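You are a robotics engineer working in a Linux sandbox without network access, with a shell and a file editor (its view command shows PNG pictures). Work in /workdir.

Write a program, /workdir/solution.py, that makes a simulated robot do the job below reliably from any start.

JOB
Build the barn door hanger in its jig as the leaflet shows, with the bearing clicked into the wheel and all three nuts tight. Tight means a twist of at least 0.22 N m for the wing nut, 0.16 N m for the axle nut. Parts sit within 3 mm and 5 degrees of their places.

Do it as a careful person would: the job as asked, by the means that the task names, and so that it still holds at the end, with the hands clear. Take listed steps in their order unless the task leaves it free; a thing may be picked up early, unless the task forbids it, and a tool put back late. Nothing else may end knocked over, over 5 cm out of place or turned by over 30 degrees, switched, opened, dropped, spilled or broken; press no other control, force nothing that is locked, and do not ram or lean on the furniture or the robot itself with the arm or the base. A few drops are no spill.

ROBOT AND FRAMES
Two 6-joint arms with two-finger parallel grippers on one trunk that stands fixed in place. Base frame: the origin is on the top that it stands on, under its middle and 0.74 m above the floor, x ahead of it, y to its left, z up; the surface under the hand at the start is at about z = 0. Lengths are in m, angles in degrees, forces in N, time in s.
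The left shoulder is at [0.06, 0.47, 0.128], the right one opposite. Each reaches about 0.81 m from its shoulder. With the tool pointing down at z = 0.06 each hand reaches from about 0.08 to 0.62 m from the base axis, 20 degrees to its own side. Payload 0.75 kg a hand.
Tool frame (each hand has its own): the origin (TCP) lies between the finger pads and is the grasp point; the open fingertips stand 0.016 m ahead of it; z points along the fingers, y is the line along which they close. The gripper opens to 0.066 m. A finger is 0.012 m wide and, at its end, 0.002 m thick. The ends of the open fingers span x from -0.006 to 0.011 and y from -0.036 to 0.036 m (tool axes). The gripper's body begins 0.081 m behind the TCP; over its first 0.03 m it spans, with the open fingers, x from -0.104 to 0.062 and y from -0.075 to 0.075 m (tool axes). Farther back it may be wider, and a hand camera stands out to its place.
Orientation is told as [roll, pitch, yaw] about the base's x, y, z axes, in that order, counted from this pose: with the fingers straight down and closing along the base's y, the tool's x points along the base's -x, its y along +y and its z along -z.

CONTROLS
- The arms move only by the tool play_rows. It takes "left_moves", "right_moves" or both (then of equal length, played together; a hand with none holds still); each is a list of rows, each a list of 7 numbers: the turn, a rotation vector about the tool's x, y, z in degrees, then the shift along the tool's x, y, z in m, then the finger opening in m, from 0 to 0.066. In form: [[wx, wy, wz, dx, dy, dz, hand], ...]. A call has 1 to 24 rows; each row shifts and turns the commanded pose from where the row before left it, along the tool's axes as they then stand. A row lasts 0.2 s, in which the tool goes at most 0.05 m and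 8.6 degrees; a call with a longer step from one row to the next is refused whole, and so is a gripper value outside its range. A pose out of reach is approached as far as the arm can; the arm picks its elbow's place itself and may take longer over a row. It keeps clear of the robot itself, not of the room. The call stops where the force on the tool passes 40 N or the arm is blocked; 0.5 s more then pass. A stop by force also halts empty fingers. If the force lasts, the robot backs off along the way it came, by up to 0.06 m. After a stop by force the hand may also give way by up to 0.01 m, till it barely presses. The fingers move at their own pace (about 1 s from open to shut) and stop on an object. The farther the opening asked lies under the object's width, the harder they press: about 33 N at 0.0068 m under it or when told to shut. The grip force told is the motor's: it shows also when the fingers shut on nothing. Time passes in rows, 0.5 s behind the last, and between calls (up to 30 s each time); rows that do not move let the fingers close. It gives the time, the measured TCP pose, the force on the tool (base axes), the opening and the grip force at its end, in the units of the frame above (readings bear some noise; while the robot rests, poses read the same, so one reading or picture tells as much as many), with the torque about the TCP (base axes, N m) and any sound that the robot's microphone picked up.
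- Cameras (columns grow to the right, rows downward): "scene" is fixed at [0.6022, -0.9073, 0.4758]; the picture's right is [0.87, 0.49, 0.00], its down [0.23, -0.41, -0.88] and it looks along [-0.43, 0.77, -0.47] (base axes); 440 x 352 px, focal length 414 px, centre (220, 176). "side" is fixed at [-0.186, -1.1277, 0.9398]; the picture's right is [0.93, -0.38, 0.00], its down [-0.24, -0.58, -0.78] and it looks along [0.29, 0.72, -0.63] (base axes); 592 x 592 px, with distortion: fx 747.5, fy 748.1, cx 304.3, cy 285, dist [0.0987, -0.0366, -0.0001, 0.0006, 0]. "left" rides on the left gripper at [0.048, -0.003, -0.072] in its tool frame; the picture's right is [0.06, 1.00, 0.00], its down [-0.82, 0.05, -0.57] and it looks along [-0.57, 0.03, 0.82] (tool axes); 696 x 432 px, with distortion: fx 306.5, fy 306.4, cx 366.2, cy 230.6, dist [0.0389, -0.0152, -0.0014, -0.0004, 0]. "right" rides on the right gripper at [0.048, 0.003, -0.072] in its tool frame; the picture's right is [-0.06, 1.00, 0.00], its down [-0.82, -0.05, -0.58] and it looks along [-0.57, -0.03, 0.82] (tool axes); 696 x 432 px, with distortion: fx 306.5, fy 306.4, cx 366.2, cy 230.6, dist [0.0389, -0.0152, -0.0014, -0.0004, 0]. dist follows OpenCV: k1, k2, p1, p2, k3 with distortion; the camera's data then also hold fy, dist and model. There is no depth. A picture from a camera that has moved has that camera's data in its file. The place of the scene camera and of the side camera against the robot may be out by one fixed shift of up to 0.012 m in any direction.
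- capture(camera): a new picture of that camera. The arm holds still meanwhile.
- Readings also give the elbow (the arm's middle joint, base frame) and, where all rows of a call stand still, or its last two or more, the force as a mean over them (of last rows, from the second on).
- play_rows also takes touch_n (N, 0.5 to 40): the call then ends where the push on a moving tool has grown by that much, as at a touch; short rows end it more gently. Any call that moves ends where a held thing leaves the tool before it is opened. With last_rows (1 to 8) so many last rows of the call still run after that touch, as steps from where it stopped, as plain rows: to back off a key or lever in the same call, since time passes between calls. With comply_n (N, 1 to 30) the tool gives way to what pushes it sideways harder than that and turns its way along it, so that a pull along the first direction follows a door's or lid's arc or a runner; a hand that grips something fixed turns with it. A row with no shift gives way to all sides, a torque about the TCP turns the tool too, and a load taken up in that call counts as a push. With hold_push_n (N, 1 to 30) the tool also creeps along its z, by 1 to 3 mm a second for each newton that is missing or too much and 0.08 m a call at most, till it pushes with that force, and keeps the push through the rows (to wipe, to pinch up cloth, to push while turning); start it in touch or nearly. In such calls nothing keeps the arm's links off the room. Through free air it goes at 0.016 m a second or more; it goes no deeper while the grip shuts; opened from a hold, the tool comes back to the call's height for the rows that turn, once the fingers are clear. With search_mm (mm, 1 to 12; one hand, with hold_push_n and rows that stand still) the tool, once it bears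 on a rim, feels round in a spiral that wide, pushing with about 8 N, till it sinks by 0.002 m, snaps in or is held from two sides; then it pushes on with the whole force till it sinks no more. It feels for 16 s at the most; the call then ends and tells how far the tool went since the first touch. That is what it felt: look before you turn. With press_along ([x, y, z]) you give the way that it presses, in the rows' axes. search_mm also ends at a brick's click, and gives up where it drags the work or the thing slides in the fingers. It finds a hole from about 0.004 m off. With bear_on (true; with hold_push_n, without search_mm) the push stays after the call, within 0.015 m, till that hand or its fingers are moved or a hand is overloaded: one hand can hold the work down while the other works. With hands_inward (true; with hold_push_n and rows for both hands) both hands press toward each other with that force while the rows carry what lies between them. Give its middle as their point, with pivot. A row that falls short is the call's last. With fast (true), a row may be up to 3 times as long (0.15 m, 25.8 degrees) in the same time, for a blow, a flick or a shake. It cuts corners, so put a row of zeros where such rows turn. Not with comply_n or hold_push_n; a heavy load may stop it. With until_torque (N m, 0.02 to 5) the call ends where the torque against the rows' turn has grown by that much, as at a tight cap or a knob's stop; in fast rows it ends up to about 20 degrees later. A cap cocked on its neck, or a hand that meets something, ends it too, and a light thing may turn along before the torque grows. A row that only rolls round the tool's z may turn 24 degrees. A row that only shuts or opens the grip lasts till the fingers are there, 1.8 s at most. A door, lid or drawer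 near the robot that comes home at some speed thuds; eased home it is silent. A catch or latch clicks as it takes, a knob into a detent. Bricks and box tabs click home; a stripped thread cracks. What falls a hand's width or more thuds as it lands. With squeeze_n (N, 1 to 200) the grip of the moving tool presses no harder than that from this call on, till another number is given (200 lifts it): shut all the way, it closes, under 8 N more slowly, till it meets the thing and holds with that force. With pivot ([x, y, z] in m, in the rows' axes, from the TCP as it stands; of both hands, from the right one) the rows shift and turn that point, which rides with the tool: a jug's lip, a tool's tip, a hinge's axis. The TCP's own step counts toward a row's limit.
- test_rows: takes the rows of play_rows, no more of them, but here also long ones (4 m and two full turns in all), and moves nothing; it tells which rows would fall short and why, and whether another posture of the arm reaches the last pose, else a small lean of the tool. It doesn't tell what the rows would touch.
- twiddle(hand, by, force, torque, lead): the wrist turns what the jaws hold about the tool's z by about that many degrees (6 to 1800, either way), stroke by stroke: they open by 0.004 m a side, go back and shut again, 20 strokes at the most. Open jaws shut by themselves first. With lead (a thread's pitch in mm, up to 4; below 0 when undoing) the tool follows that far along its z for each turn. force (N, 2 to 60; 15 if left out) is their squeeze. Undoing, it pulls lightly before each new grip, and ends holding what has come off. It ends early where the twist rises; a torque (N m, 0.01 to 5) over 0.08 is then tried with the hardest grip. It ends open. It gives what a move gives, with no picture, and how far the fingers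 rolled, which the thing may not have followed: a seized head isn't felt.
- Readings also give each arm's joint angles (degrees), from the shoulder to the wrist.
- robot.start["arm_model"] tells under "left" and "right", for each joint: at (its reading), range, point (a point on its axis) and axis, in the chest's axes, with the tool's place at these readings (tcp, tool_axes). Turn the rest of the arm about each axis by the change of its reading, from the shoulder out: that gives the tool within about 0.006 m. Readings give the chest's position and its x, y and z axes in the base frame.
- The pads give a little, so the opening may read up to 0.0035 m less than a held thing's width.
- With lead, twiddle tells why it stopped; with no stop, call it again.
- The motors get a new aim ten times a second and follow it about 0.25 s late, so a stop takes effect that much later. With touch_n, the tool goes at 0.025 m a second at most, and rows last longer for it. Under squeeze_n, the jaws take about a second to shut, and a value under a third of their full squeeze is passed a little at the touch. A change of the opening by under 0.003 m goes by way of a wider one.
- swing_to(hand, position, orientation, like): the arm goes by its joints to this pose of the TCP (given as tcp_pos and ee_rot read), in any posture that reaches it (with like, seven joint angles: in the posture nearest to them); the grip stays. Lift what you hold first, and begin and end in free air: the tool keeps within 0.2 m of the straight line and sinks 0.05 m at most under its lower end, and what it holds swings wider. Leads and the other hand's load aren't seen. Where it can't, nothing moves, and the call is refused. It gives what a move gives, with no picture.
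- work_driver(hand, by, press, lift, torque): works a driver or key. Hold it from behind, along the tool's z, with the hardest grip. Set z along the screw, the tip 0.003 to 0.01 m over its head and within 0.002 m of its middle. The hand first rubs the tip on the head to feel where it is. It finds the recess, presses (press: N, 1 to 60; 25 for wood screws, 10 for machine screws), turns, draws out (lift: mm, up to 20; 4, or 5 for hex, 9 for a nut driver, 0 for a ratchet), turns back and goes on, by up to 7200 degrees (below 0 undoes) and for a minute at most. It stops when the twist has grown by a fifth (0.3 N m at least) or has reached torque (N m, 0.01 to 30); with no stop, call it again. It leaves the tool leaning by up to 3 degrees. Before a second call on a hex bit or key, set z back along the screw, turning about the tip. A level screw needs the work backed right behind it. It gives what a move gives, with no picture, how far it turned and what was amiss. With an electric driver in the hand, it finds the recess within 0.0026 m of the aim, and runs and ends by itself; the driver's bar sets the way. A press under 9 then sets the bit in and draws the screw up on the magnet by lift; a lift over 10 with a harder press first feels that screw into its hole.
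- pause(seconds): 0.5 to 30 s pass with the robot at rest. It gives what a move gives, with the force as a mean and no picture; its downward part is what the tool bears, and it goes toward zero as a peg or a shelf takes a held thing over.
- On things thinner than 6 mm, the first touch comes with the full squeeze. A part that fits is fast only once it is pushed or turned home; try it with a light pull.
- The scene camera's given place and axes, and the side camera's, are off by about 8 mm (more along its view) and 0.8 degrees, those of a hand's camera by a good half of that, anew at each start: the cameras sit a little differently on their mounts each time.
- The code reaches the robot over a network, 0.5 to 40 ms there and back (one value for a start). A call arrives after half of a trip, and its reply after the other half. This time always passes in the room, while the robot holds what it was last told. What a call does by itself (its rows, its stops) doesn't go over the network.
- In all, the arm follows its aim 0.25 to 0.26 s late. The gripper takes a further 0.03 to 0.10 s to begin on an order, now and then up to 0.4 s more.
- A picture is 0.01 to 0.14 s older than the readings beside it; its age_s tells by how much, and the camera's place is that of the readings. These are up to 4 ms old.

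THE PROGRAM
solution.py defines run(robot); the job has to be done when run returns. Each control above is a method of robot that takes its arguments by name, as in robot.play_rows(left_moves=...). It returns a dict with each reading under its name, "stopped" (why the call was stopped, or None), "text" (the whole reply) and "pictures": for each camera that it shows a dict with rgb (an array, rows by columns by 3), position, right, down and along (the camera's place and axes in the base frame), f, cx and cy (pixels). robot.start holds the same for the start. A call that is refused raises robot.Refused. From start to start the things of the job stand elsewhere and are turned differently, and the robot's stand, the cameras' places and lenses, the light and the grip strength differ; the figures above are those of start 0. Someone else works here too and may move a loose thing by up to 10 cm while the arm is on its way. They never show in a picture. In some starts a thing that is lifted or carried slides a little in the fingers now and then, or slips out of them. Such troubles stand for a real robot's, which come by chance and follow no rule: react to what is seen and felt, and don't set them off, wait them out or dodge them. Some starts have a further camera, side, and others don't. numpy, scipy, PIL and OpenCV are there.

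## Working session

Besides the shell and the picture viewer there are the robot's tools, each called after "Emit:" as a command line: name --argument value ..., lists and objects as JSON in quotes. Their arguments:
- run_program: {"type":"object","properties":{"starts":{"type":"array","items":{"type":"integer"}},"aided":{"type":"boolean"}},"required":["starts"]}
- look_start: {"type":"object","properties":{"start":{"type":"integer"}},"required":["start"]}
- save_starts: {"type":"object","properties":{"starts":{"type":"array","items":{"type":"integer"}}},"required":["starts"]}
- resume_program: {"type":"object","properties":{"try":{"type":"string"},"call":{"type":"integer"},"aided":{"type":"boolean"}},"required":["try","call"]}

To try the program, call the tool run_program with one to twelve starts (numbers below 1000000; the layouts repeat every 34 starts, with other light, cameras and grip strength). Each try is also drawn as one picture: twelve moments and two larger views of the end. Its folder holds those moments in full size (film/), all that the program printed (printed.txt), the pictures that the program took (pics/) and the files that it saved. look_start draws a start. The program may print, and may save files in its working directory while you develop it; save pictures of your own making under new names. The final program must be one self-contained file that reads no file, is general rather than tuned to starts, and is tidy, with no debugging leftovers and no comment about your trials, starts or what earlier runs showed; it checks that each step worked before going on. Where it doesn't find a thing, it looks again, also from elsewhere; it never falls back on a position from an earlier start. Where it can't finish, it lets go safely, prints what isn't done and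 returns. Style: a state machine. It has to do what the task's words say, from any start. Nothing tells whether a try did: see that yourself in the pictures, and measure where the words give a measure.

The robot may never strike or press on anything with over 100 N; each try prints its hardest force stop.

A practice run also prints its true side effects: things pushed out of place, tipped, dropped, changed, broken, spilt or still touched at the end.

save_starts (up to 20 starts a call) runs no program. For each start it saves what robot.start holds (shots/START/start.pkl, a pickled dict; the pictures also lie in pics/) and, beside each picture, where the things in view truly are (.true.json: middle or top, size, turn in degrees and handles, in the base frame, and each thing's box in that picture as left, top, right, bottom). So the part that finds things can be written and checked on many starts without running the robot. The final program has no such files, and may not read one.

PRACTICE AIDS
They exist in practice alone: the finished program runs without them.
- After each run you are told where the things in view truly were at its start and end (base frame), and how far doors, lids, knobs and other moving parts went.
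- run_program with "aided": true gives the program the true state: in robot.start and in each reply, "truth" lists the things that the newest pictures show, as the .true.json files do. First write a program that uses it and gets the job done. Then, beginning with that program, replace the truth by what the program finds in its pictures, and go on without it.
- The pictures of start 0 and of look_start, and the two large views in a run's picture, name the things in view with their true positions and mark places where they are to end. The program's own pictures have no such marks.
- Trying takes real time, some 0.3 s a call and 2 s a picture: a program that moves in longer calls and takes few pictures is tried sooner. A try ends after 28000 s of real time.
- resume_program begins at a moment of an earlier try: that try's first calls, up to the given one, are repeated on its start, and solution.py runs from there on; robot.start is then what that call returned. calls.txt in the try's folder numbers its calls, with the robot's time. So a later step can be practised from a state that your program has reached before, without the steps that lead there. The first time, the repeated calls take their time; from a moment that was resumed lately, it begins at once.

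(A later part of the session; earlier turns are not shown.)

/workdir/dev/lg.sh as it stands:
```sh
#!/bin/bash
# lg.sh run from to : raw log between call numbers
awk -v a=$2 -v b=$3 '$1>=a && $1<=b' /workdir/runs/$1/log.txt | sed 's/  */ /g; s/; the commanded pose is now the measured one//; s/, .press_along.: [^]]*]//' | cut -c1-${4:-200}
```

View /workdir/dev/m.png

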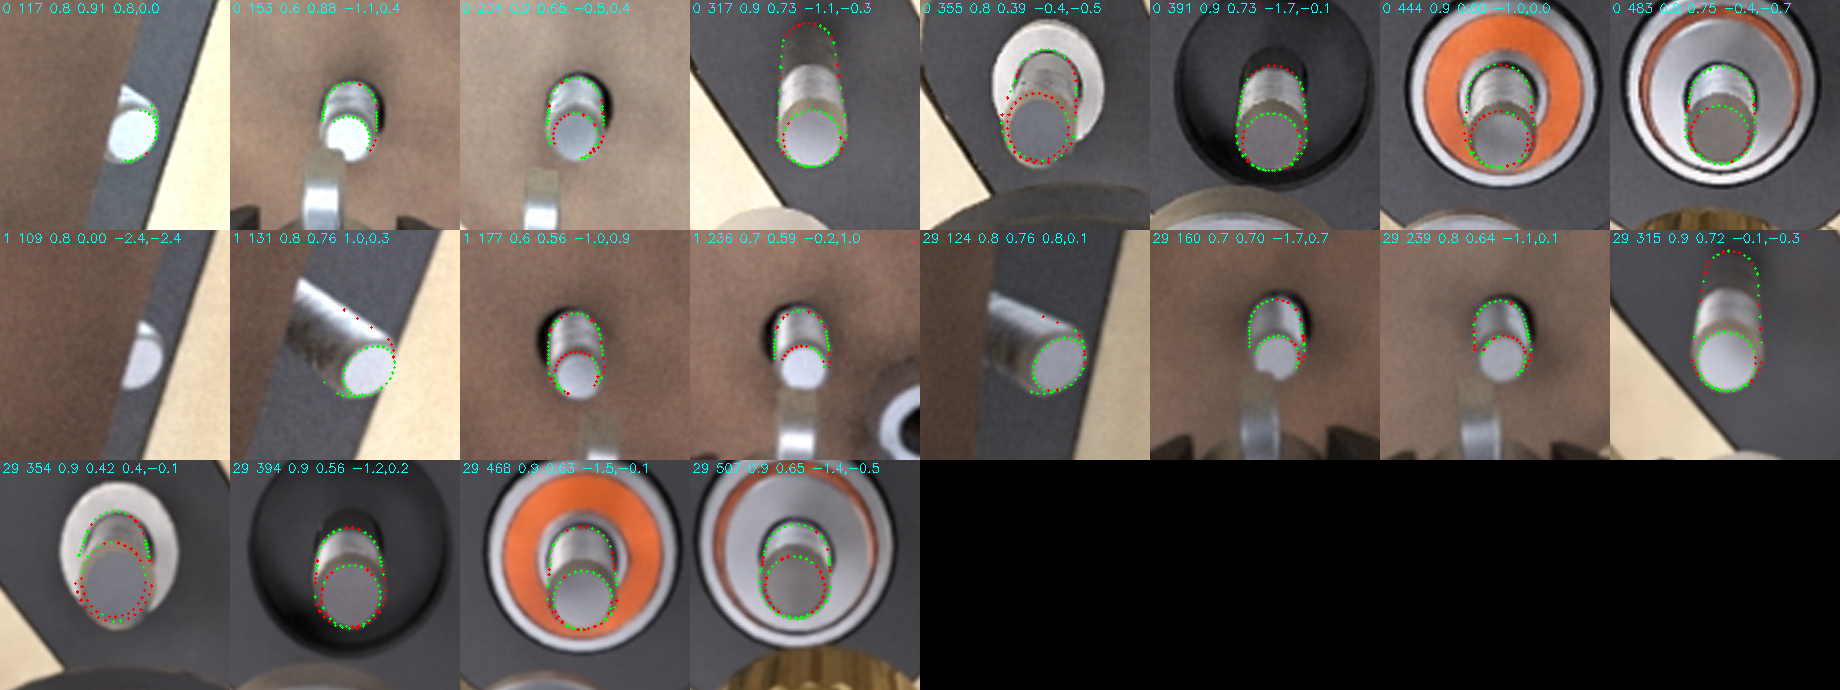

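View /workdir/dev/m1.png

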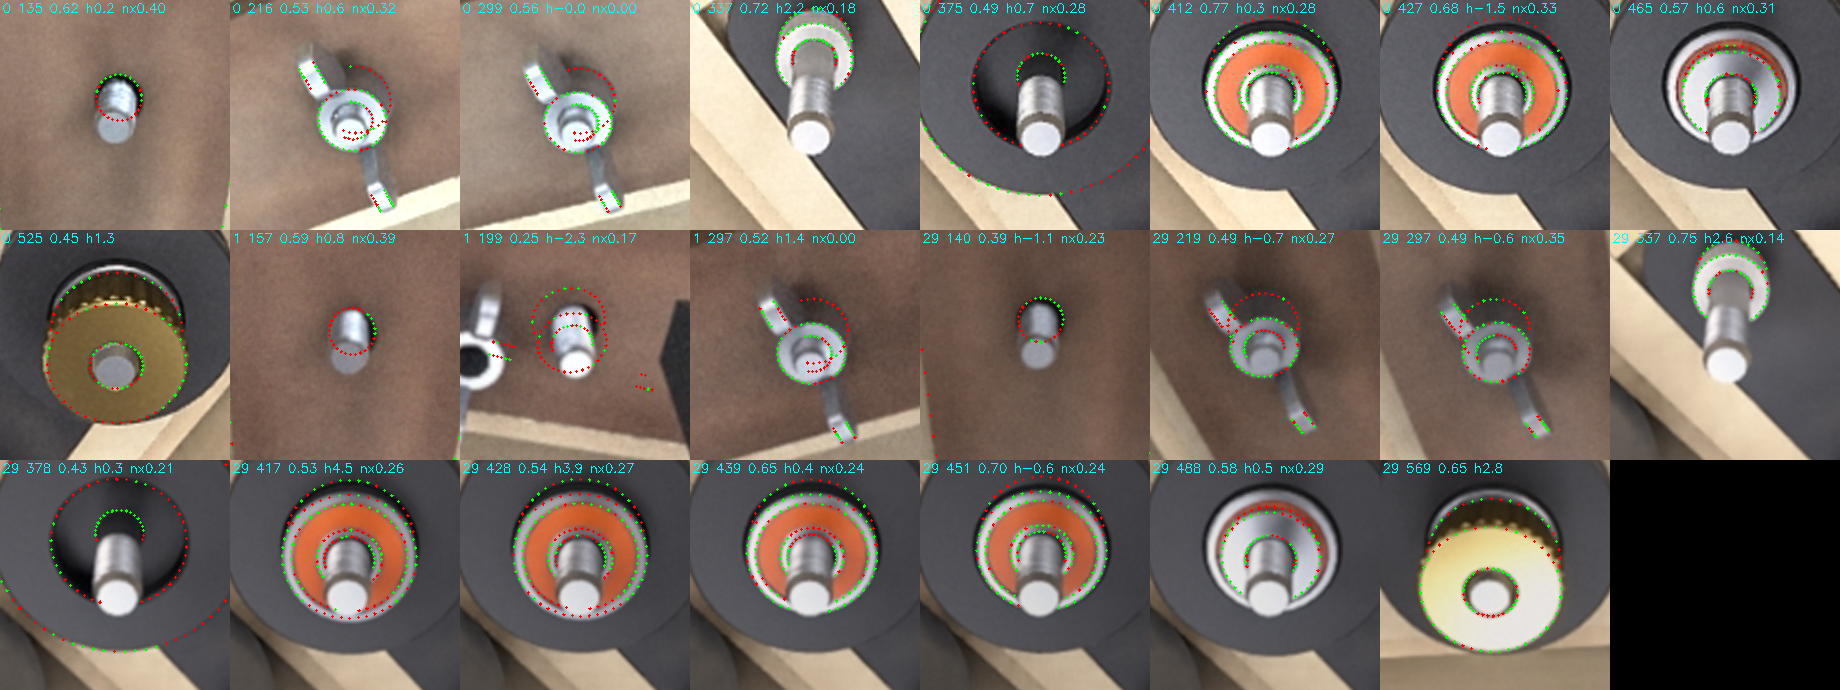

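```bash
cd /workdir && dev/lg.sh 021_start0 160 176 170; echo ...; dev/lg.sh 021_start0 205 210 220; echo ...; dev/lg.sh 021_start0 512 519 220; echo; dev/lg.sh 021_start29 556 564 220; echo; dev/lg.sh 021_start29 404 451 150 | grep -v "fit \|test_rows\|look"
```

```text
160 178s l nudge<sink<insert 1 | 190.7 0.4 67.5 | -1.7 -0.3 35.4 |F -1 2 3 |T 0.04 |g 15.2 34 
161 179s l nudge<sink<insert 1 | 190.6 -0.4 67.5 | -1.8 -0.3 35.4 |F -1 1 3 |T -0.03 |g 15.2 33 
162 180s l nudge<sink<insert 1 | 190.6 -0.5 67.4 | -2.3 -0.1 35.4 |F 2 -13 5 |T 0.12 |g 15.2 33 
163 180s l nudge<sink<insert 1 | 190.5 -0.3 67.5 | -2.6 0.1 35.4 |F 3 -13 6 |T 0.04 |g 15.2 33 
164 181s l nudge<sink<insert 1 | 190.5 -0.2 67.4 | -2.8 0.1 35.4 |F 2 -10 9 |T 0.05 |g 15.2 33 
165 194s l insert 2 | 192.2 -1.9 60.2 | -1.8 0.1 34.6 |F -0 -2 2 |T 0.00 |g 14.0 33 {'hold_push_n': 8, 'search_mm': 5} {'stopped': 'stopped in row 2 (left hand): it sank 
166 195s l nudge<sink<lower 1 | 192.1 -1.7 60.1 | -1.9 0.2 34.6 |F 2 -10 6 |T 0.04 |g 14.0 33 
167 195s l nudge<sink<lower 1 | 192.1 -1.6 59.7 | -2.1 0.3 34.5 |F 2 -8 7 |T 0.07 |g 14.0 34 
168 196s l nudge<sink<lower 1 | 192.4 -1.5 59.3 | -2.3 0.3 34.5 |F 1 -7 9 |T 0.08 |g 14.0 33 
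168 # under 43.2 off [ 1.85 -1.92 -7.77]
168 # STATE SCREW outer wing nut cpu 7
169 198s l roll<screw 9 | 197.4 1.0 58.5 | 2.1 0.7 -164.3 |F 1 -1 9 |T 0.07 |g 14.0 33 {'until_torque': 0.15} 
170 199s l ease<screw 1 | 197.4 1.0 58.5 | 2.1 0.7 -164.7 |F 2 -2 6 |T 0.09 |g 14.0 33 
171 203s l roll_back<screw 9 | 195.8 -0.3 58.6 | -2.3 -0.5 14.3 |F 1 2 2 |T -0.12 |g 49.1 0 
172 204s l roll_back<screw 3 | 195.5 1.8 58.7 | -1.8 -0.5 14.6 |F 0 3 0 |T -0.03 |g 14.4 33 
173 208s l roll<screw 8 | 193.3 0.7 58.4 | 1.8 0.4 -164.3 |F 0 -2 2 |T 0.14 |g 14.4 33 {'until_torque': 0.15} 
174 211s l roll_back<screw 9 | 194.3 0.3 58.7 | -1.9 -0.6 14.3 |F 1 -3 2 |T -0.08 |g 49.1 0 
175 212s l roll_back<screw 3 | 193.5 0.8 58.6 | -1.7 -0.5 14.9 |F 2 -6 0 |T 0.10 |g 14.0 33 
176 214s l roll<screw 8 | 194.5 1.6 58.4 | 1.7 0.6 -164.5 |F -0 -1 0 |T 0.11 |g 14.0 33 {'until_torque': 0.15} 
...
205 282s l roll_back<screw 3 | 194.4 1.5 55.8 | -1.9 -0.5 15.1 |F -1 4 -0 |T -0.01 |g 14.0 33 
206 286s l roll<screw 9 | 193.9 1.2 55.3 | 1.9 0.5 -164.4 |F 0 -1 3 |T 0.18 |g 14.0 33 {'until_torque': 0.15} 
207 288s l roll_back<screw 9 | 193.5 1.0 55.2 | -1.9 -0.4 14.2 |F -0 2 -1 |T -0.11 |g 49.1 0 
208 290s l roll_back<screw 3 | 193.7 0.8 55.2 | -2.0 -0.4 14.8 |F 0 -3 2 |T -0.01 |g 14.0 32 
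209 291s l roll<screw 8 | 193.8 1.6 55.2 | -1.3 -1.3 -15.8 |F -0 0 2 |T -0.38 |g 14.4 33 {'until_torque': 0.15} {'stopped': 'stopped in row 3 (left hand): the torque grew by the amount asked'}
209 # STATE TIGHTEN outer wing nut cpu 7
210 293s l roll<tighten 20 | 194.0 1.4 55.2 | -1.1 -1.5 -29.1 |F 0 -3 0 |T 0.11 |g 14.8 33 {'until_torque': 0.5} {'stopped': 'stopped in row 6 (left hand): the torque grew by the amount asked'}
210 # STATE RELEASE outer wing nut cpu 7
...
512 654s r roll<screw 14 | 199.1 -211.0 68.7 | 1.7 -2.2 -86.1 |F 2 4 1 |T 0.13 |g 28.5 33 {'until_torque': 0.15} 
513 657s r roll_back<screw 15 | 199.4 -211.6 68.1 | 3.0 0.3 -147.4 |F 1 1 1 |T -0.06 |g 39.4 0 
514 658s r roll_back<screw 3 | 199.4 -211.9 68.1 | 3.0 0.2 -147.0 |F 0 -0 0 |T 0.04 |g 27.7 34 
515 665s r roll<screw 14 | 199.2 -211.6 67.0 | 1.6 -2.6 -86.4 |F -0 -2 3 |T 0.15 |g 27.7 33 {'until_torque': 0.15} 
516 668s r roll_back<screw 15 | 199.9 -211.0 66.7 | 2.8 0.4 -148.0 |F 1 0 2 |T -0.16 |g 39.8 0 
517 670s r roll_back<screw 3 | 200.4 -211.1 66.6 | 2.9 0.4 -147.1 |F 2 2 3 |T -0.11 |g 28.9 33 
518 672s r roll<screw 14 | 202.2 -214.9 66.3 | 0.3 3.4 129.4 |F -0 -2 -1 |T -0.35 |g 28.1 33 {'until_torque': 0.15} {'stopped': 'stopped in row 6 (right hand): the torque grew by the amount asked'}
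518 # STATE TIGHTEN axle nut cpu 11
519 673s r roll<tighten 20 | 201.7 -214.3 66.3 | -0.2 3.6 125.3 |F -0 2 3 |T -0.32 |g 27.7 33 {'until_torque': 0.22} {'stopped': 'stopped in row 4 (right hand): the torque grew by the amount asked'}
519 # STATE RELEASE axle nut cpu 11

556 723s l roll<screw 9 | 68.5 77.8 73.7 | 0.7 -1.8 -108.7 |F 0 -2 2 |T 0.13 |g 27.7 33 {'until_torque': 0.15} 
557 726s l roll_back<screw 9 | 68.6 77.8 73.5 | -0.8 1.7 69.9 |F 0 -1 1 |T -0.09 |g 39.8 0 
558 727s l roll_back<screw 3 | 68.6 78.6 73.5 | -0.8 1.4 70.3 |F 0 2 0 |T -0.03 |g 27.7 32 
559 730s l roll<screw 8 | 68.4 78.0 73.2 | 0.6 -1.7 -108.2 |F 0 2 1 |T 0.26 |g 27.7 33 {'until_torque': 0.15} 
560 733s l roll_back<screw 9 | 68.4 78.8 73.0 | -0.6 1.4 70.0 |F 1 2 1 |T -0.05 |g 39.8 0 
561 734s l roll_back<screw 3 | 68.9 78.8 73.0 | -0.7 1.4 70.5 |F 1 3 0 |T -0.07 |g 27.7 33 
562 735s l roll<screw 8 | 66.1 75.4 73.7 | -1.6 1.8 49.0 |F -0 -5 -0 |T -0.37 |g 27.4 33 {'until_torque': 0.15} {'stopped': 'stopped in row 3 (left hand): the torque grew by the amount asked'}
562 # STATE TIGHTEN axle nut cpu 12
563 738s l roll<tighten 20 | 64.3 75.6 73.6 | -1.7 1.5 34.2 |F -0 -2 -0 |T -0.26 |g 26.9 33 {'until_torque': 0.22} {'stopped': 'stopped in row 6 (left hand): the torque grew by the amount asked'}
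563 # STATE RELEASE axle nut cpu 12
564 739s l set_grip<release 2 | 63.8 76.0 73.6 | -1.6 1.6 34.7 |F -0 1 -0 |T -0.15 |g 43.1 0 

404 538s l nudge<sink<insert 1 | 69.1 75.6 82.7 | -0.4 0.1 -88.8 |F -0 -1 4 |T -0.01 |g 28.0 33 
405 539s l nudge<sink<insert 1 | 69.0 75.7 80.9 | -0.4 0.0 -88.8 |F -1 -0 4 |T 0.00 |g 28.0 33 
406 540s l nudge<sink<lower 1 | 69.1 75.5 74.3 | -0.5 0.0 -88.8 |F -0 0 5 |T 0.02 |g 28.0 33 
407 540s l nudge<sink<lower 1 | 69.0 75.5 69.6 | -0.5 0.0 -88.8 |F 1 -1 8 |T -0.11 |g 28.0 33 
408 541s l nudge<sink<lower 1 | 69.0 75.3 69.3 | -0.5 -0.1 -88.8 |F 2 -0 12 |T -0.10 |g 28.0 32 
409 542s l nudge<sink<lower 1 | 68.9 75.3 69.1 | -0.5 -0.4 -88.8 |F 0 -0 16 |T -0.11 |g 28.0 32 
410 543s l nudge<sink<lower 1 | 68.8 75.3 67.9 | -0.5 -0.6 -88.8 |F 0 2 18 |T -0.03 |g 28.0 33 
411 543s l ease<lower<insert 1 | 68.8 75.3 67.8 | -0.5 -0.6 -88.8 |F 0 2 12 |T -0.01 |g 28.0 33 
411 # under 45.8 off [ -0.64 -0.77 -19.2 ]
411 # STATE RELEASE ball bearing cpu 10
412 545s l set_grip<release 2 | 69.3 75.6 67.9 | -0.3 -0.5 -88.8 |F 1 4 -0 |T -0.03 |g 44.0 0 
413 546s l move<rise<release 2 | 69.5 75.5 88.6 | -0.4 0.1 -88.8 |F 0 0 -6 |T -0.02 |g 44.0 0 
413 # STATE CHECK ball bearing cpu 10
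415 547s l travel<check 3 | 68.7 90.6 107.0 | -0.5 -0.8 -88.8 |F -0 -11 -1 |T 0.06 |g 66.1 0 
417 # height 40.2
417 # TRUE ball bearing [0.07, 0.078, 0.045] [0.038, 0.052] yaw -134 tilt 7
417 # STATE REGRIP ball bearing cpu 10
418 550s l travel<regrip 3 | 69.2 79.7 98.2 | -0.4 -0.3 -88.8 |F 1 10 -1 |T 0.00 |g 45.9 0 
419 550s l nudge<sink<regrip 1 | 69.4 72.9 87.5 | -0.4 -1.4 -88.8 |F -1 -2 5 |T 0.14 |g 45.9 0 
420 551s l nudge<sink<regrip 1 | 69.7 73.5 73.1 | -0.4 -1.4 -88.8 |F -1 -2 4 |T 0.11 |g 45.9 0 
421 552s l nudge<sink<regrip 1 | 69.4 74.9 63.6 | -0.4 -1.4 -88.8 |F 0 -1 4 |T 0.00 |g 45.9 0 
422 553s l set_grip<close_on<regrip 2 | 69.1 74.9 62.8 | -0.3 -1.5 -88.9 |F -1 -1 3 |T 0.03 |g 28.0 33 
422 # STATE RELEASE ball bearing cpu 10
423 554s l set_grip<release 2 | 69.0 74.9 62.4 | -0.3 -1.5 -88.9 |F -1 -2 5 |T 0.04 |g 44.2 0 
424 555s l move<rise<release 2 | 69.4 75.9 89.2 | -0.2 -0.1 -88.9 |F -0 0 -6 |T -0.05 |g 44.2 0 
424 # STATE CHECK ball bearing cpu 10
426 556s l travel<check 3 | 68.8 90.9 105.2 | -0.4 -1.0 -88.8 |F -1 -11 0 |T 0.04 |g 66.1 0 
428 # height 40.4
428 # TRUE ball bearing [0.07, 0.079, 0.045] [0.038, 0.051] yaw -133 tilt 6
428 # STATE REGRIP ball bearing cpu 11
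429 558s l travel<regrip 3 | 69.3 80.2 98.5 | -0.3 -0.7 -89.0 |F -1 10 -1 |T 0.11 |g 45.9 0 
430 559s l nudge<sink<regrip 1 | 69.2 73.5 88.8 | -0.3 -1.7 -89.2 |F -1 -2 4 |T 0.13 |g 45.9 0 
431 560s l nudge<sink<regrip 1 | 69.6 75.6 76.5 | -0.3 -1.7 -89.4 |F -1 -2 4 |T 0.14 |g 45.9 0 
432 560s l nudge<sink<regrip 1 | 69.4 76.4 62.7 | -0.3 -1.7 -89.4 |F -0 -2 3 |T 0.02 |g 45.9 0 
433 562s l set_grip<close_on<regrip 2 | 69.4 76.3 62.3 | -0.3 -1.7 -89.4 |F -0 -2 6 |T 0.00 |g 28.0 33 
433 # STATE RELEASE ball bearing cpu 11
434 564s l set_grip<release 2 | 70.3 76.1 62.2 | -0.1 -1.7 -89.5 |F 1 3 -0 |T -0.09 |g 44.0 0 
435 565s l move<rise<release 2 | 70.7 76.3 87.8 | -0.1 -0.4 -89.5 |F 0 0 -6 |T -0.05 |g 44.0 0 
435 # STATE CHECK ball bearing cpu 11
437 566s l travel<check 3 | 69.8 92.3 105.4 | -0.2 -1.3 -89.3 |F 0 -11 0 |T -0.03 |g 66.1 0 
439 # height 36.7
439 # TRUE ball bearing [0.071, 0.078, 0.042] [0.037, 0.046] yaw -133 tilt 0
439 # STATE CLICK ball bearing cpu 11
440 568s l travel<click 3 | 69.7 78.1 95.7 | -0.2 -0.4 -89.0 |F -0 9 -1 |T -0.04 |g 23.8 0 
441 569s l nudge<sink<click 1 | 70.1 70.6 85.1 | -0.2 -1.3 -89.0 |F -1 -2 4 |T -0.01 |g 23.8 0 
442 570s l nudge<sink<click 1 | 70.0 73.6 74.2 | -0.2 -1.3 -89.0 |F -1 -2 4 |T -0.07 |g 23.8 0 
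443 570s l nudge<sink<click 1 | 69.8 73.8 67.7 | -0.2 -1.4 -89.0 |F 0 -1 4 |T 0.01 |g 23.8 0 
444 571s l nudge<sink<click 1 | 69.7 74.5 64.6 | -0.3 -1.5 -89.0 |F -1 -2 7 |T 0.01 |g 23.8 0 {'heard': 'snap'}
445 572s l nudge<sink<click 1 | 69.5 74.5 64.1 | -0.3 -1.5 -89.0 |F -0 -2 15 |T 0.02 |g 23.8 0 
446 573s l nudge<sink<click 1 | 69.4 74.4 64.0 | -0.3 -1.7 -89.0 |F -2 1 19 |T -0.02 |g 23.8 0 
447 574s l move<rise<click 2 | 70.0 77.0 86.3 | -0.3 -0.9 -89.0 |F -1 1 -5 |T 0.12 |g 23.8 0 
447 # STATE CHECK ball bearing cpu 11
449 575s l travel<check 3 | 70.2 90.8 103.1 | -0.2 -1.9 -89.1 |F -0 -12 1 |T 0.12 |g 66.1 0 
451 # height 35.5
451 # TRUE ball bearing [0.071, 0.078, 0.041] [0.036, 0.045] yaw -133 tilt 0
451 # STATE CHOOSE washer cpu 11
```

```bash
cd /workdir && wc -l src/* && cat src/00_head.py src/10_geometry.py src/20_vision.py
```

```text
   17 src/00_head.py
  120 src/10_geometry.py
  173 src/20_vision.py
  235 src/30_things.py
   74 src/40_finding.py
  246 src/50_arm.py
  214 src/60_room.py
  466 src/70_job.py
 1545 total
"""Builds the barn door hanger in its jig with two arms and their hand cameras.

Order of the leaflet: stile, two wing nuts, spacer, wheel, bearing, washer, axle nut.
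Poses are 4 x 4 matrices, lengths are in metres and angles in radians.
"""
from collections import Counter
from dataclasses import dataclass
from enum import Enum, auto
from itertools import product

import cv2
import numpy as np
from numpy.linalg import inv, norm
from scipy.spatial.transform import Rotation

MM = 0.001
DEG = np.pi / 180
# ---------------------------------------------------------------- geometry

def rot_y(angle):
    c, s = np.cos(angle), np.sin(angle)
    return np.array([[c, 0, s], [0, 1, 0], [-s, 0, c]])


def rot_z(angle):
    c, s = np.cos(angle), np.sin(angle)
    return np.array([[c, -s, 0], [s, c, 0], [0, 0, 1]])


def make_pose(position, rotation=None):
    pose = np.eye(4)
    pose[:3, 3] = position
    if rotation is not None:
        pose[:3, :3] = rotation
    return pose


def shift(x=0.0, y=0.0, z=0.0):
    return make_pose([x, y, z])


def spin(angle):
    return make_pose(0, rot_z(angle))


def pitch(angle):
    return make_pose(0, rot_y(angle))


def from_step(step):
    """Pose for six numbers: a shift and a rotation vector."""
    return make_pose(step[:3], cv2.Rodrigues(np.array(step[3:], float))[0])


def to_step(pose):
    return np.r_[pose[:3, 3], Rotation.from_matrix(pose[:3, :3]).as_rotvec()]


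def carry(pose, points):
    return np.asarray(points) @ pose[:3, :3].T + pose[:3, 3]


def yaw_of(pose):
    return np.arctan2(pose[1, 0], pose[0, 0])


def lean_of(pose):
    """Angle between the pose's z axis and the vertical, up or down."""
    return np.arccos(min(1.0, abs(pose[2, 2])))


def levelled(pose, z):
    """The pose stood upright at a given height."""
    return shift(*pose[:2, 3], z) @ spin(yaw_of(pose))


def wrap(angle, period=2 * np.pi):
    return (angle + period / 2) % period - period / 2


def apart(a, b):
    """Level distance between two poses."""
    return norm(a[:2, 3] - b[:2, 3])


def gap_to_box(pose, half, points):
    """Level distance of points from a rectangle round a pose; negative inside it."""
    beyond = abs(carry(inv(pose), points)[..., :2]) - half
    return norm(np.maximum(beyond, 0), axis=-1) + np.minimum(beyond.max(-1), 0)


def gap_to_rod(start, end, points):
    along = np.subtract(end, start)
    share = np.clip((points - start) @ along / (along @ along), 0, 1)
    return norm(points - start - share[..., None] * along, axis=-1)


def lattice(*axes):
    return np.stack(np.meshgrid(*axes, indexing="ij"), -1).reshape(-1, len(axes))


def span(half, step):
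    count = int(round(half / step))
    return np.arange(-count, count + 1) * step


# -------------------------------------------------------------- kinematics

FINGERS_DOWN = make_pose(0, np.diag([-1.0, 1.0, -1.0]))
UPPER_ARM = np.array([0.05955, 0.0, 0.3])
FOREARM = 0.3
HAND = 0.1997
FINGERTIP = 0.016
JOINT_LOW = np.array([-170, -100, 27, -80, 15, -168]) * DEG
JOINT_HIGH = np.array([170, 67, 172, 80, 121, 168]) * DEG


def forward(shoulder, joints):
    turn = rot_z(joints[0]) @ rot_y(joints[1])
    point = shoulder + turn @ UPPER_ARM
    turn = turn @ rot_y(joints[2])
    point = point + turn[:, 2] * FOREARM
    turn = turn @ rot_z(joints[3]) @ rot_y(joints[4]) @ rot_z(joints[5])
    return make_pose(point + turn[:, 2] * HAND, turn)


def inverse(shoulder, pose):
    """Elbow-up joint angles for a tool pose; beyond its reach the arm comes out straight."""
    wrist = pose[:3, 3] - pose[:3, 2] * HAND - shoulder
    upper, crook = norm(UPPER_ARM), np.arctan2(UPPER_ARM[0], UPPER_ARM[2])
    bend = np.arccos(np.clip((wrist @ wrist - upper**2 - FOREARM**2) / (2 * upper * FOREARM), -1, 1))
    waist = np.arctan2(wrist[1], wrist[0])
    lift = (np.arctan2(norm(wrist[:2]), wrist[2])
            - np.arctan2(FOREARM * np.sin(bend), upper + FOREARM * np.cos(bend)))
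    rest = (rot_z(waist) @ rot_y(lift + bend)).T @ pose[:3, :3]
    return np.array([waist, lift - crook, bend + crook, np.arctan2(rest[1, 2], rest[0, 2]),
                     np.arccos(np.clip(rest[2, 2], -1, 1)), np.arctan2(rest[2, 1], -rest[2, 0])])
# ------------------------------------------------------ pictures and edges

def camera_pose(picture):
    along = np.array(picture["along"]) / norm(picture["along"])
    down = np.cross(along, picture["right"])
    down /= norm(down)
    return make_pose(picture["position"], np.c_[np.cross(down, along), down, along])


class View:
    """A picture, the pose of its camera, and a mask of the pixels that nothing hides."""

    def __init__(self, picture, pose):
        self.rgb = np.asarray(picture["rgb"], np.uint8)
        self.pose = pose
        self.arm = self.joints = None
        self.focal = np.array([picture["f"], picture.get("fy", picture["f"])])
        self.centre = np.array([picture["cx"], picture["cy"]]) - 0.5
        self.distortion = np.array(picture.get("dist", np.zeros(5)), float)
        self.free = np.zeros(self.rgb.shape[:2], np.uint8)
        self.free[3:-3, 3:-3] = 1
        self.blurred = (None, None)

    def smooth(self, sigma=0.6):
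        if self.blurred[0] != sigma:
            self.blurred = (sigma, cv2.GaussianBlur(self.rgb.astype(np.float32), (0, 0), sigma))
        return self.blurred[1]

    def project(self, points):
        """Pixels of points; those behind the camera land far outside the picture."""
        local = carry(inv(self.pose), points)
        depth = np.maximum(local[..., 2], 1e-4)
        x, y = local[..., 0] / depth, local[..., 1] / depth
        k1, k2, p1, p2 = self.distortion[:4]
        square = np.minimum(x * x + y * y, 2.5)
        gain = 1 + k1 * square + k2 * square**2
        near = square < 2.5
        bent = [x * gain + near * (2 * p1 * x * y + p2 * (square + 2 * x * x)),
                y * gain + near * (2 * p2 * x * y + p1 * (square + 2 * y * y))]
        return np.clip(np.stack(bent, -1) * self.focal + self.centre, -9000, 9000)

    def shows(self, pixels):
        return lookup(self.free, pixels, cv2.INTER_NEAREST) > 0

    def hide(self, pixels, margin=5):
        """Takes a polygon, and a margin round it, out of the free pixels."""
        polygon = [np.int32(np.round(pixels))]
        cv2.fillPoly(self.free, polygon, 0)
        cv2.polylines(self.free, polygon, True, 0, 2 * margin + 1)

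    def hide_solid(self, points):
        ahead = carry(inv(self.pose), points)[:, 2] > 0.01
        if ahead.sum() > 2:
            self.hide(cv2.convexHull(np.float32(self.project(points[ahead])))[:, 0])

    def plan(self, pose, half_x, half_y, step):
        """The picture laid onto a pose's x-y plane (rows along y), and which cells of it are in view."""
        x, y = np.meshgrid(span(half_x, step), span(half_y, step))
        pixels = self.project(carry(pose, np.stack([x, y, 0 * x], -1)))
        blur = max(0.4, 0.4 * step / self.pixel_size(pose[:3, 3]))
        return lookup(self.smooth(blur), pixels), self.shows(pixels)

    def pixel_size(self, point):
        return norm(point - self.pose[:3, 3]) / self.focal[0]


def lookup(image, pixels, mode=cv2.INTER_LINEAR):
    shape = pixels.shape[:-1]
    grid = np.float32(pixels).reshape(-1, shape[-1], 2)
    values = cv2.remap(image, grid, None, mode, borderMode=cv2.BORDER_REPLICATE)
    return values.reshape(shape + image.shape[2:])


# An outline is an array with a row for each edge point: its place, the edge's direction (clockwise
# from above), its polarity (1: brighter outside, -1: darker outside, 0: either) and its weight.

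def line(start, end, count, polarity=0, weight=1.0):
    start, end = np.array(start, float), np.array(end, float)
    places = start + (np.arange(count)[:, None] + 0.8) / (count + 0.6) * (end - start)
    return np.c_[places, np.tile(np.r_[(end - start) / norm(end - start), polarity, weight], (count, 1))]


def circle(radius, z, x=0.0, count=28, polarity=0, weight=1.0):
    angle = np.arange(count) * 2 * np.pi / count
    c, s, one = np.cos(angle), np.sin(angle), np.ones(count)
    return np.c_[x + radius * c, radius * s, z * one, s, -c, 0 * one, polarity * one, weight * one]


def rectangle(half_x, half_y, z, polarity=0, weight=1.0):
    corners = [[half_x, half_y, z], [half_x, -half_y, z], [-half_x, -half_y, z], [-half_x, half_y, z]]
    return np.vstack([line(corners[i], corners[(i + 1) % 4], count, polarity, weight)
                      for i, count in enumerate((12, 40, 12, 40))])


def trace(view, outline, pose):
    """Pixels of an outline at a pose, and their outward normals in the picture."""
    pixels = view.project(carry(pose, outline[:, :3]))
    along = view.project(carry(pose, outline[:, :3] + 1e-5 * outline[:, 3:6])) - pixels
    along /= norm(along, axis=1, keepdims=True) + 1e-12
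    return pixels, np.c_[along[:, 1], -along[:, 0]]


def contrast(change, polarity):
    """Strength of a change of colour across an edge; nil where it goes the wrong way."""
    return np.where(polarity == 0, np.sqrt((change**2).mean(-1)), np.maximum(change.mean(-1) * polarity, 0))


def nearest_edges(image, pixels, normals, polarity, reach):
    """Offset along each normal, and strength, of the clearest edge within reach."""
    offsets = span(reach + 1, 0.5)
    probes = pixels[:, None] + offsets[:, None] * normals[:, None]
    beside = (normals[:, ::-1] * [1, -1])[:, None]
    profile = sum(lookup(image, probes + k * beside) for k in (-1, 0, 1)) / 3
    slope = contrast((profile[:, 4:] - profile[:, :-4]) / 2, polarity[:, None])
    offsets = offsets[2:-2]
    peak = np.clip((slope * np.exp(-0.5 * (offsets / reach)**2)).argmax(1), 1, len(offsets) - 2)
    before, top, after = (slope[np.arange(len(peak)), peak + k] for k in (-1, 0, 1))
    fine = np.clip(0.5 * (before - after) / np.minimum(before - 2 * top + after, -1e-6), -1, 1)
    return offsets[peak] + 0.5 * fine, np.where((top >= before) & (top >= after), top, 0)


def match(view, outline, pose, shifts, blur=0.8):
    """How well the outline lies on edges of the picture, for each shift in its own axes."""
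    image = view.smooth(blur)
    _, normals = trace(view, outline, pose)
    scores = []
    for some in np.array_split(shifts, 1 + len(shifts) // 2000):
        pixels = view.project(carry(pose, outline[:, :3] + some[:, None]))
        change = lookup(image, pixels + 1.2 * blur * normals) - lookup(image, pixels - 1.2 * blur * normals)
        scores.append((np.sqrt(contrast(change, outline[:, 6])) * view.shows(pixels)) @ outline[:, 7])
    return np.concatenate(scores) / outline[:, 7].sum()


@dataclass
class Fit:
    outline: np.ndarray
    pose: np.ndarray
    information: np.ndarray     # of a step in the pose's own axes
    shown: np.ndarray           # which points of the outline are in view
    found: np.ndarray           # which of them lie on an edge

    @property
    def support(self):
        return self.found.sum() / max(self.shown.sum(), 12)


def fit(view, outline, pose, doubt, reaches=(5, 3, 2)):
    """Draws an outline onto the picture's edges; doubt is how far off the pose may be, by axis."""
    image = view.smooth()
    places, prior, step = outline[:, :3], 1 / np.square(doubt), np.zeros(6)
    for reach in reaches:
        pixels, normals = trace(view, outline, pose @ from_step(step))
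        offsets, strength = nearest_edges(image, pixels, normals, outline[:, 6], reach)
        aims = pixels + offsets[:, None] * normals
        shown = view.shows(pixels)
        trust = outline[:, 7] * shown * (strength > 1.3) * np.minimum(strength / 15, 1)

        def miss(trial):
            return ((view.project(carry(pose @ from_step(trial), places)) - aims) * normals).sum(1)

        for _ in range(4):
            error = miss(step)
            slope = np.array([miss(step + d) - error for d in np.eye(6) * 1e-6]).T / 1e-6
            weight = trust / (1 + (4 * error / reach)**2) / 0.5**2
            information = slope.T @ (slope * weight[:, None])
            step = step - np.linalg.solve(information + np.diag(prior), slope.T @ (weight * error) + prior * step)
    tolerance = max(0.8, 0.4 * MM / view.pixel_size(carry(pose, places.mean(0))))
    return Fit(outline, pose @ from_step(step), information, shown, (trust > 0) & (abs(miss(step)) < tolerance))


def doubt(level, height, lean, turn):
    """Doubt about a pose, given in millimetres and degrees."""
    return np.array([level * MM, level * MM, height * MM, lean * DEG, lean * DEG, turn * DEG])
```

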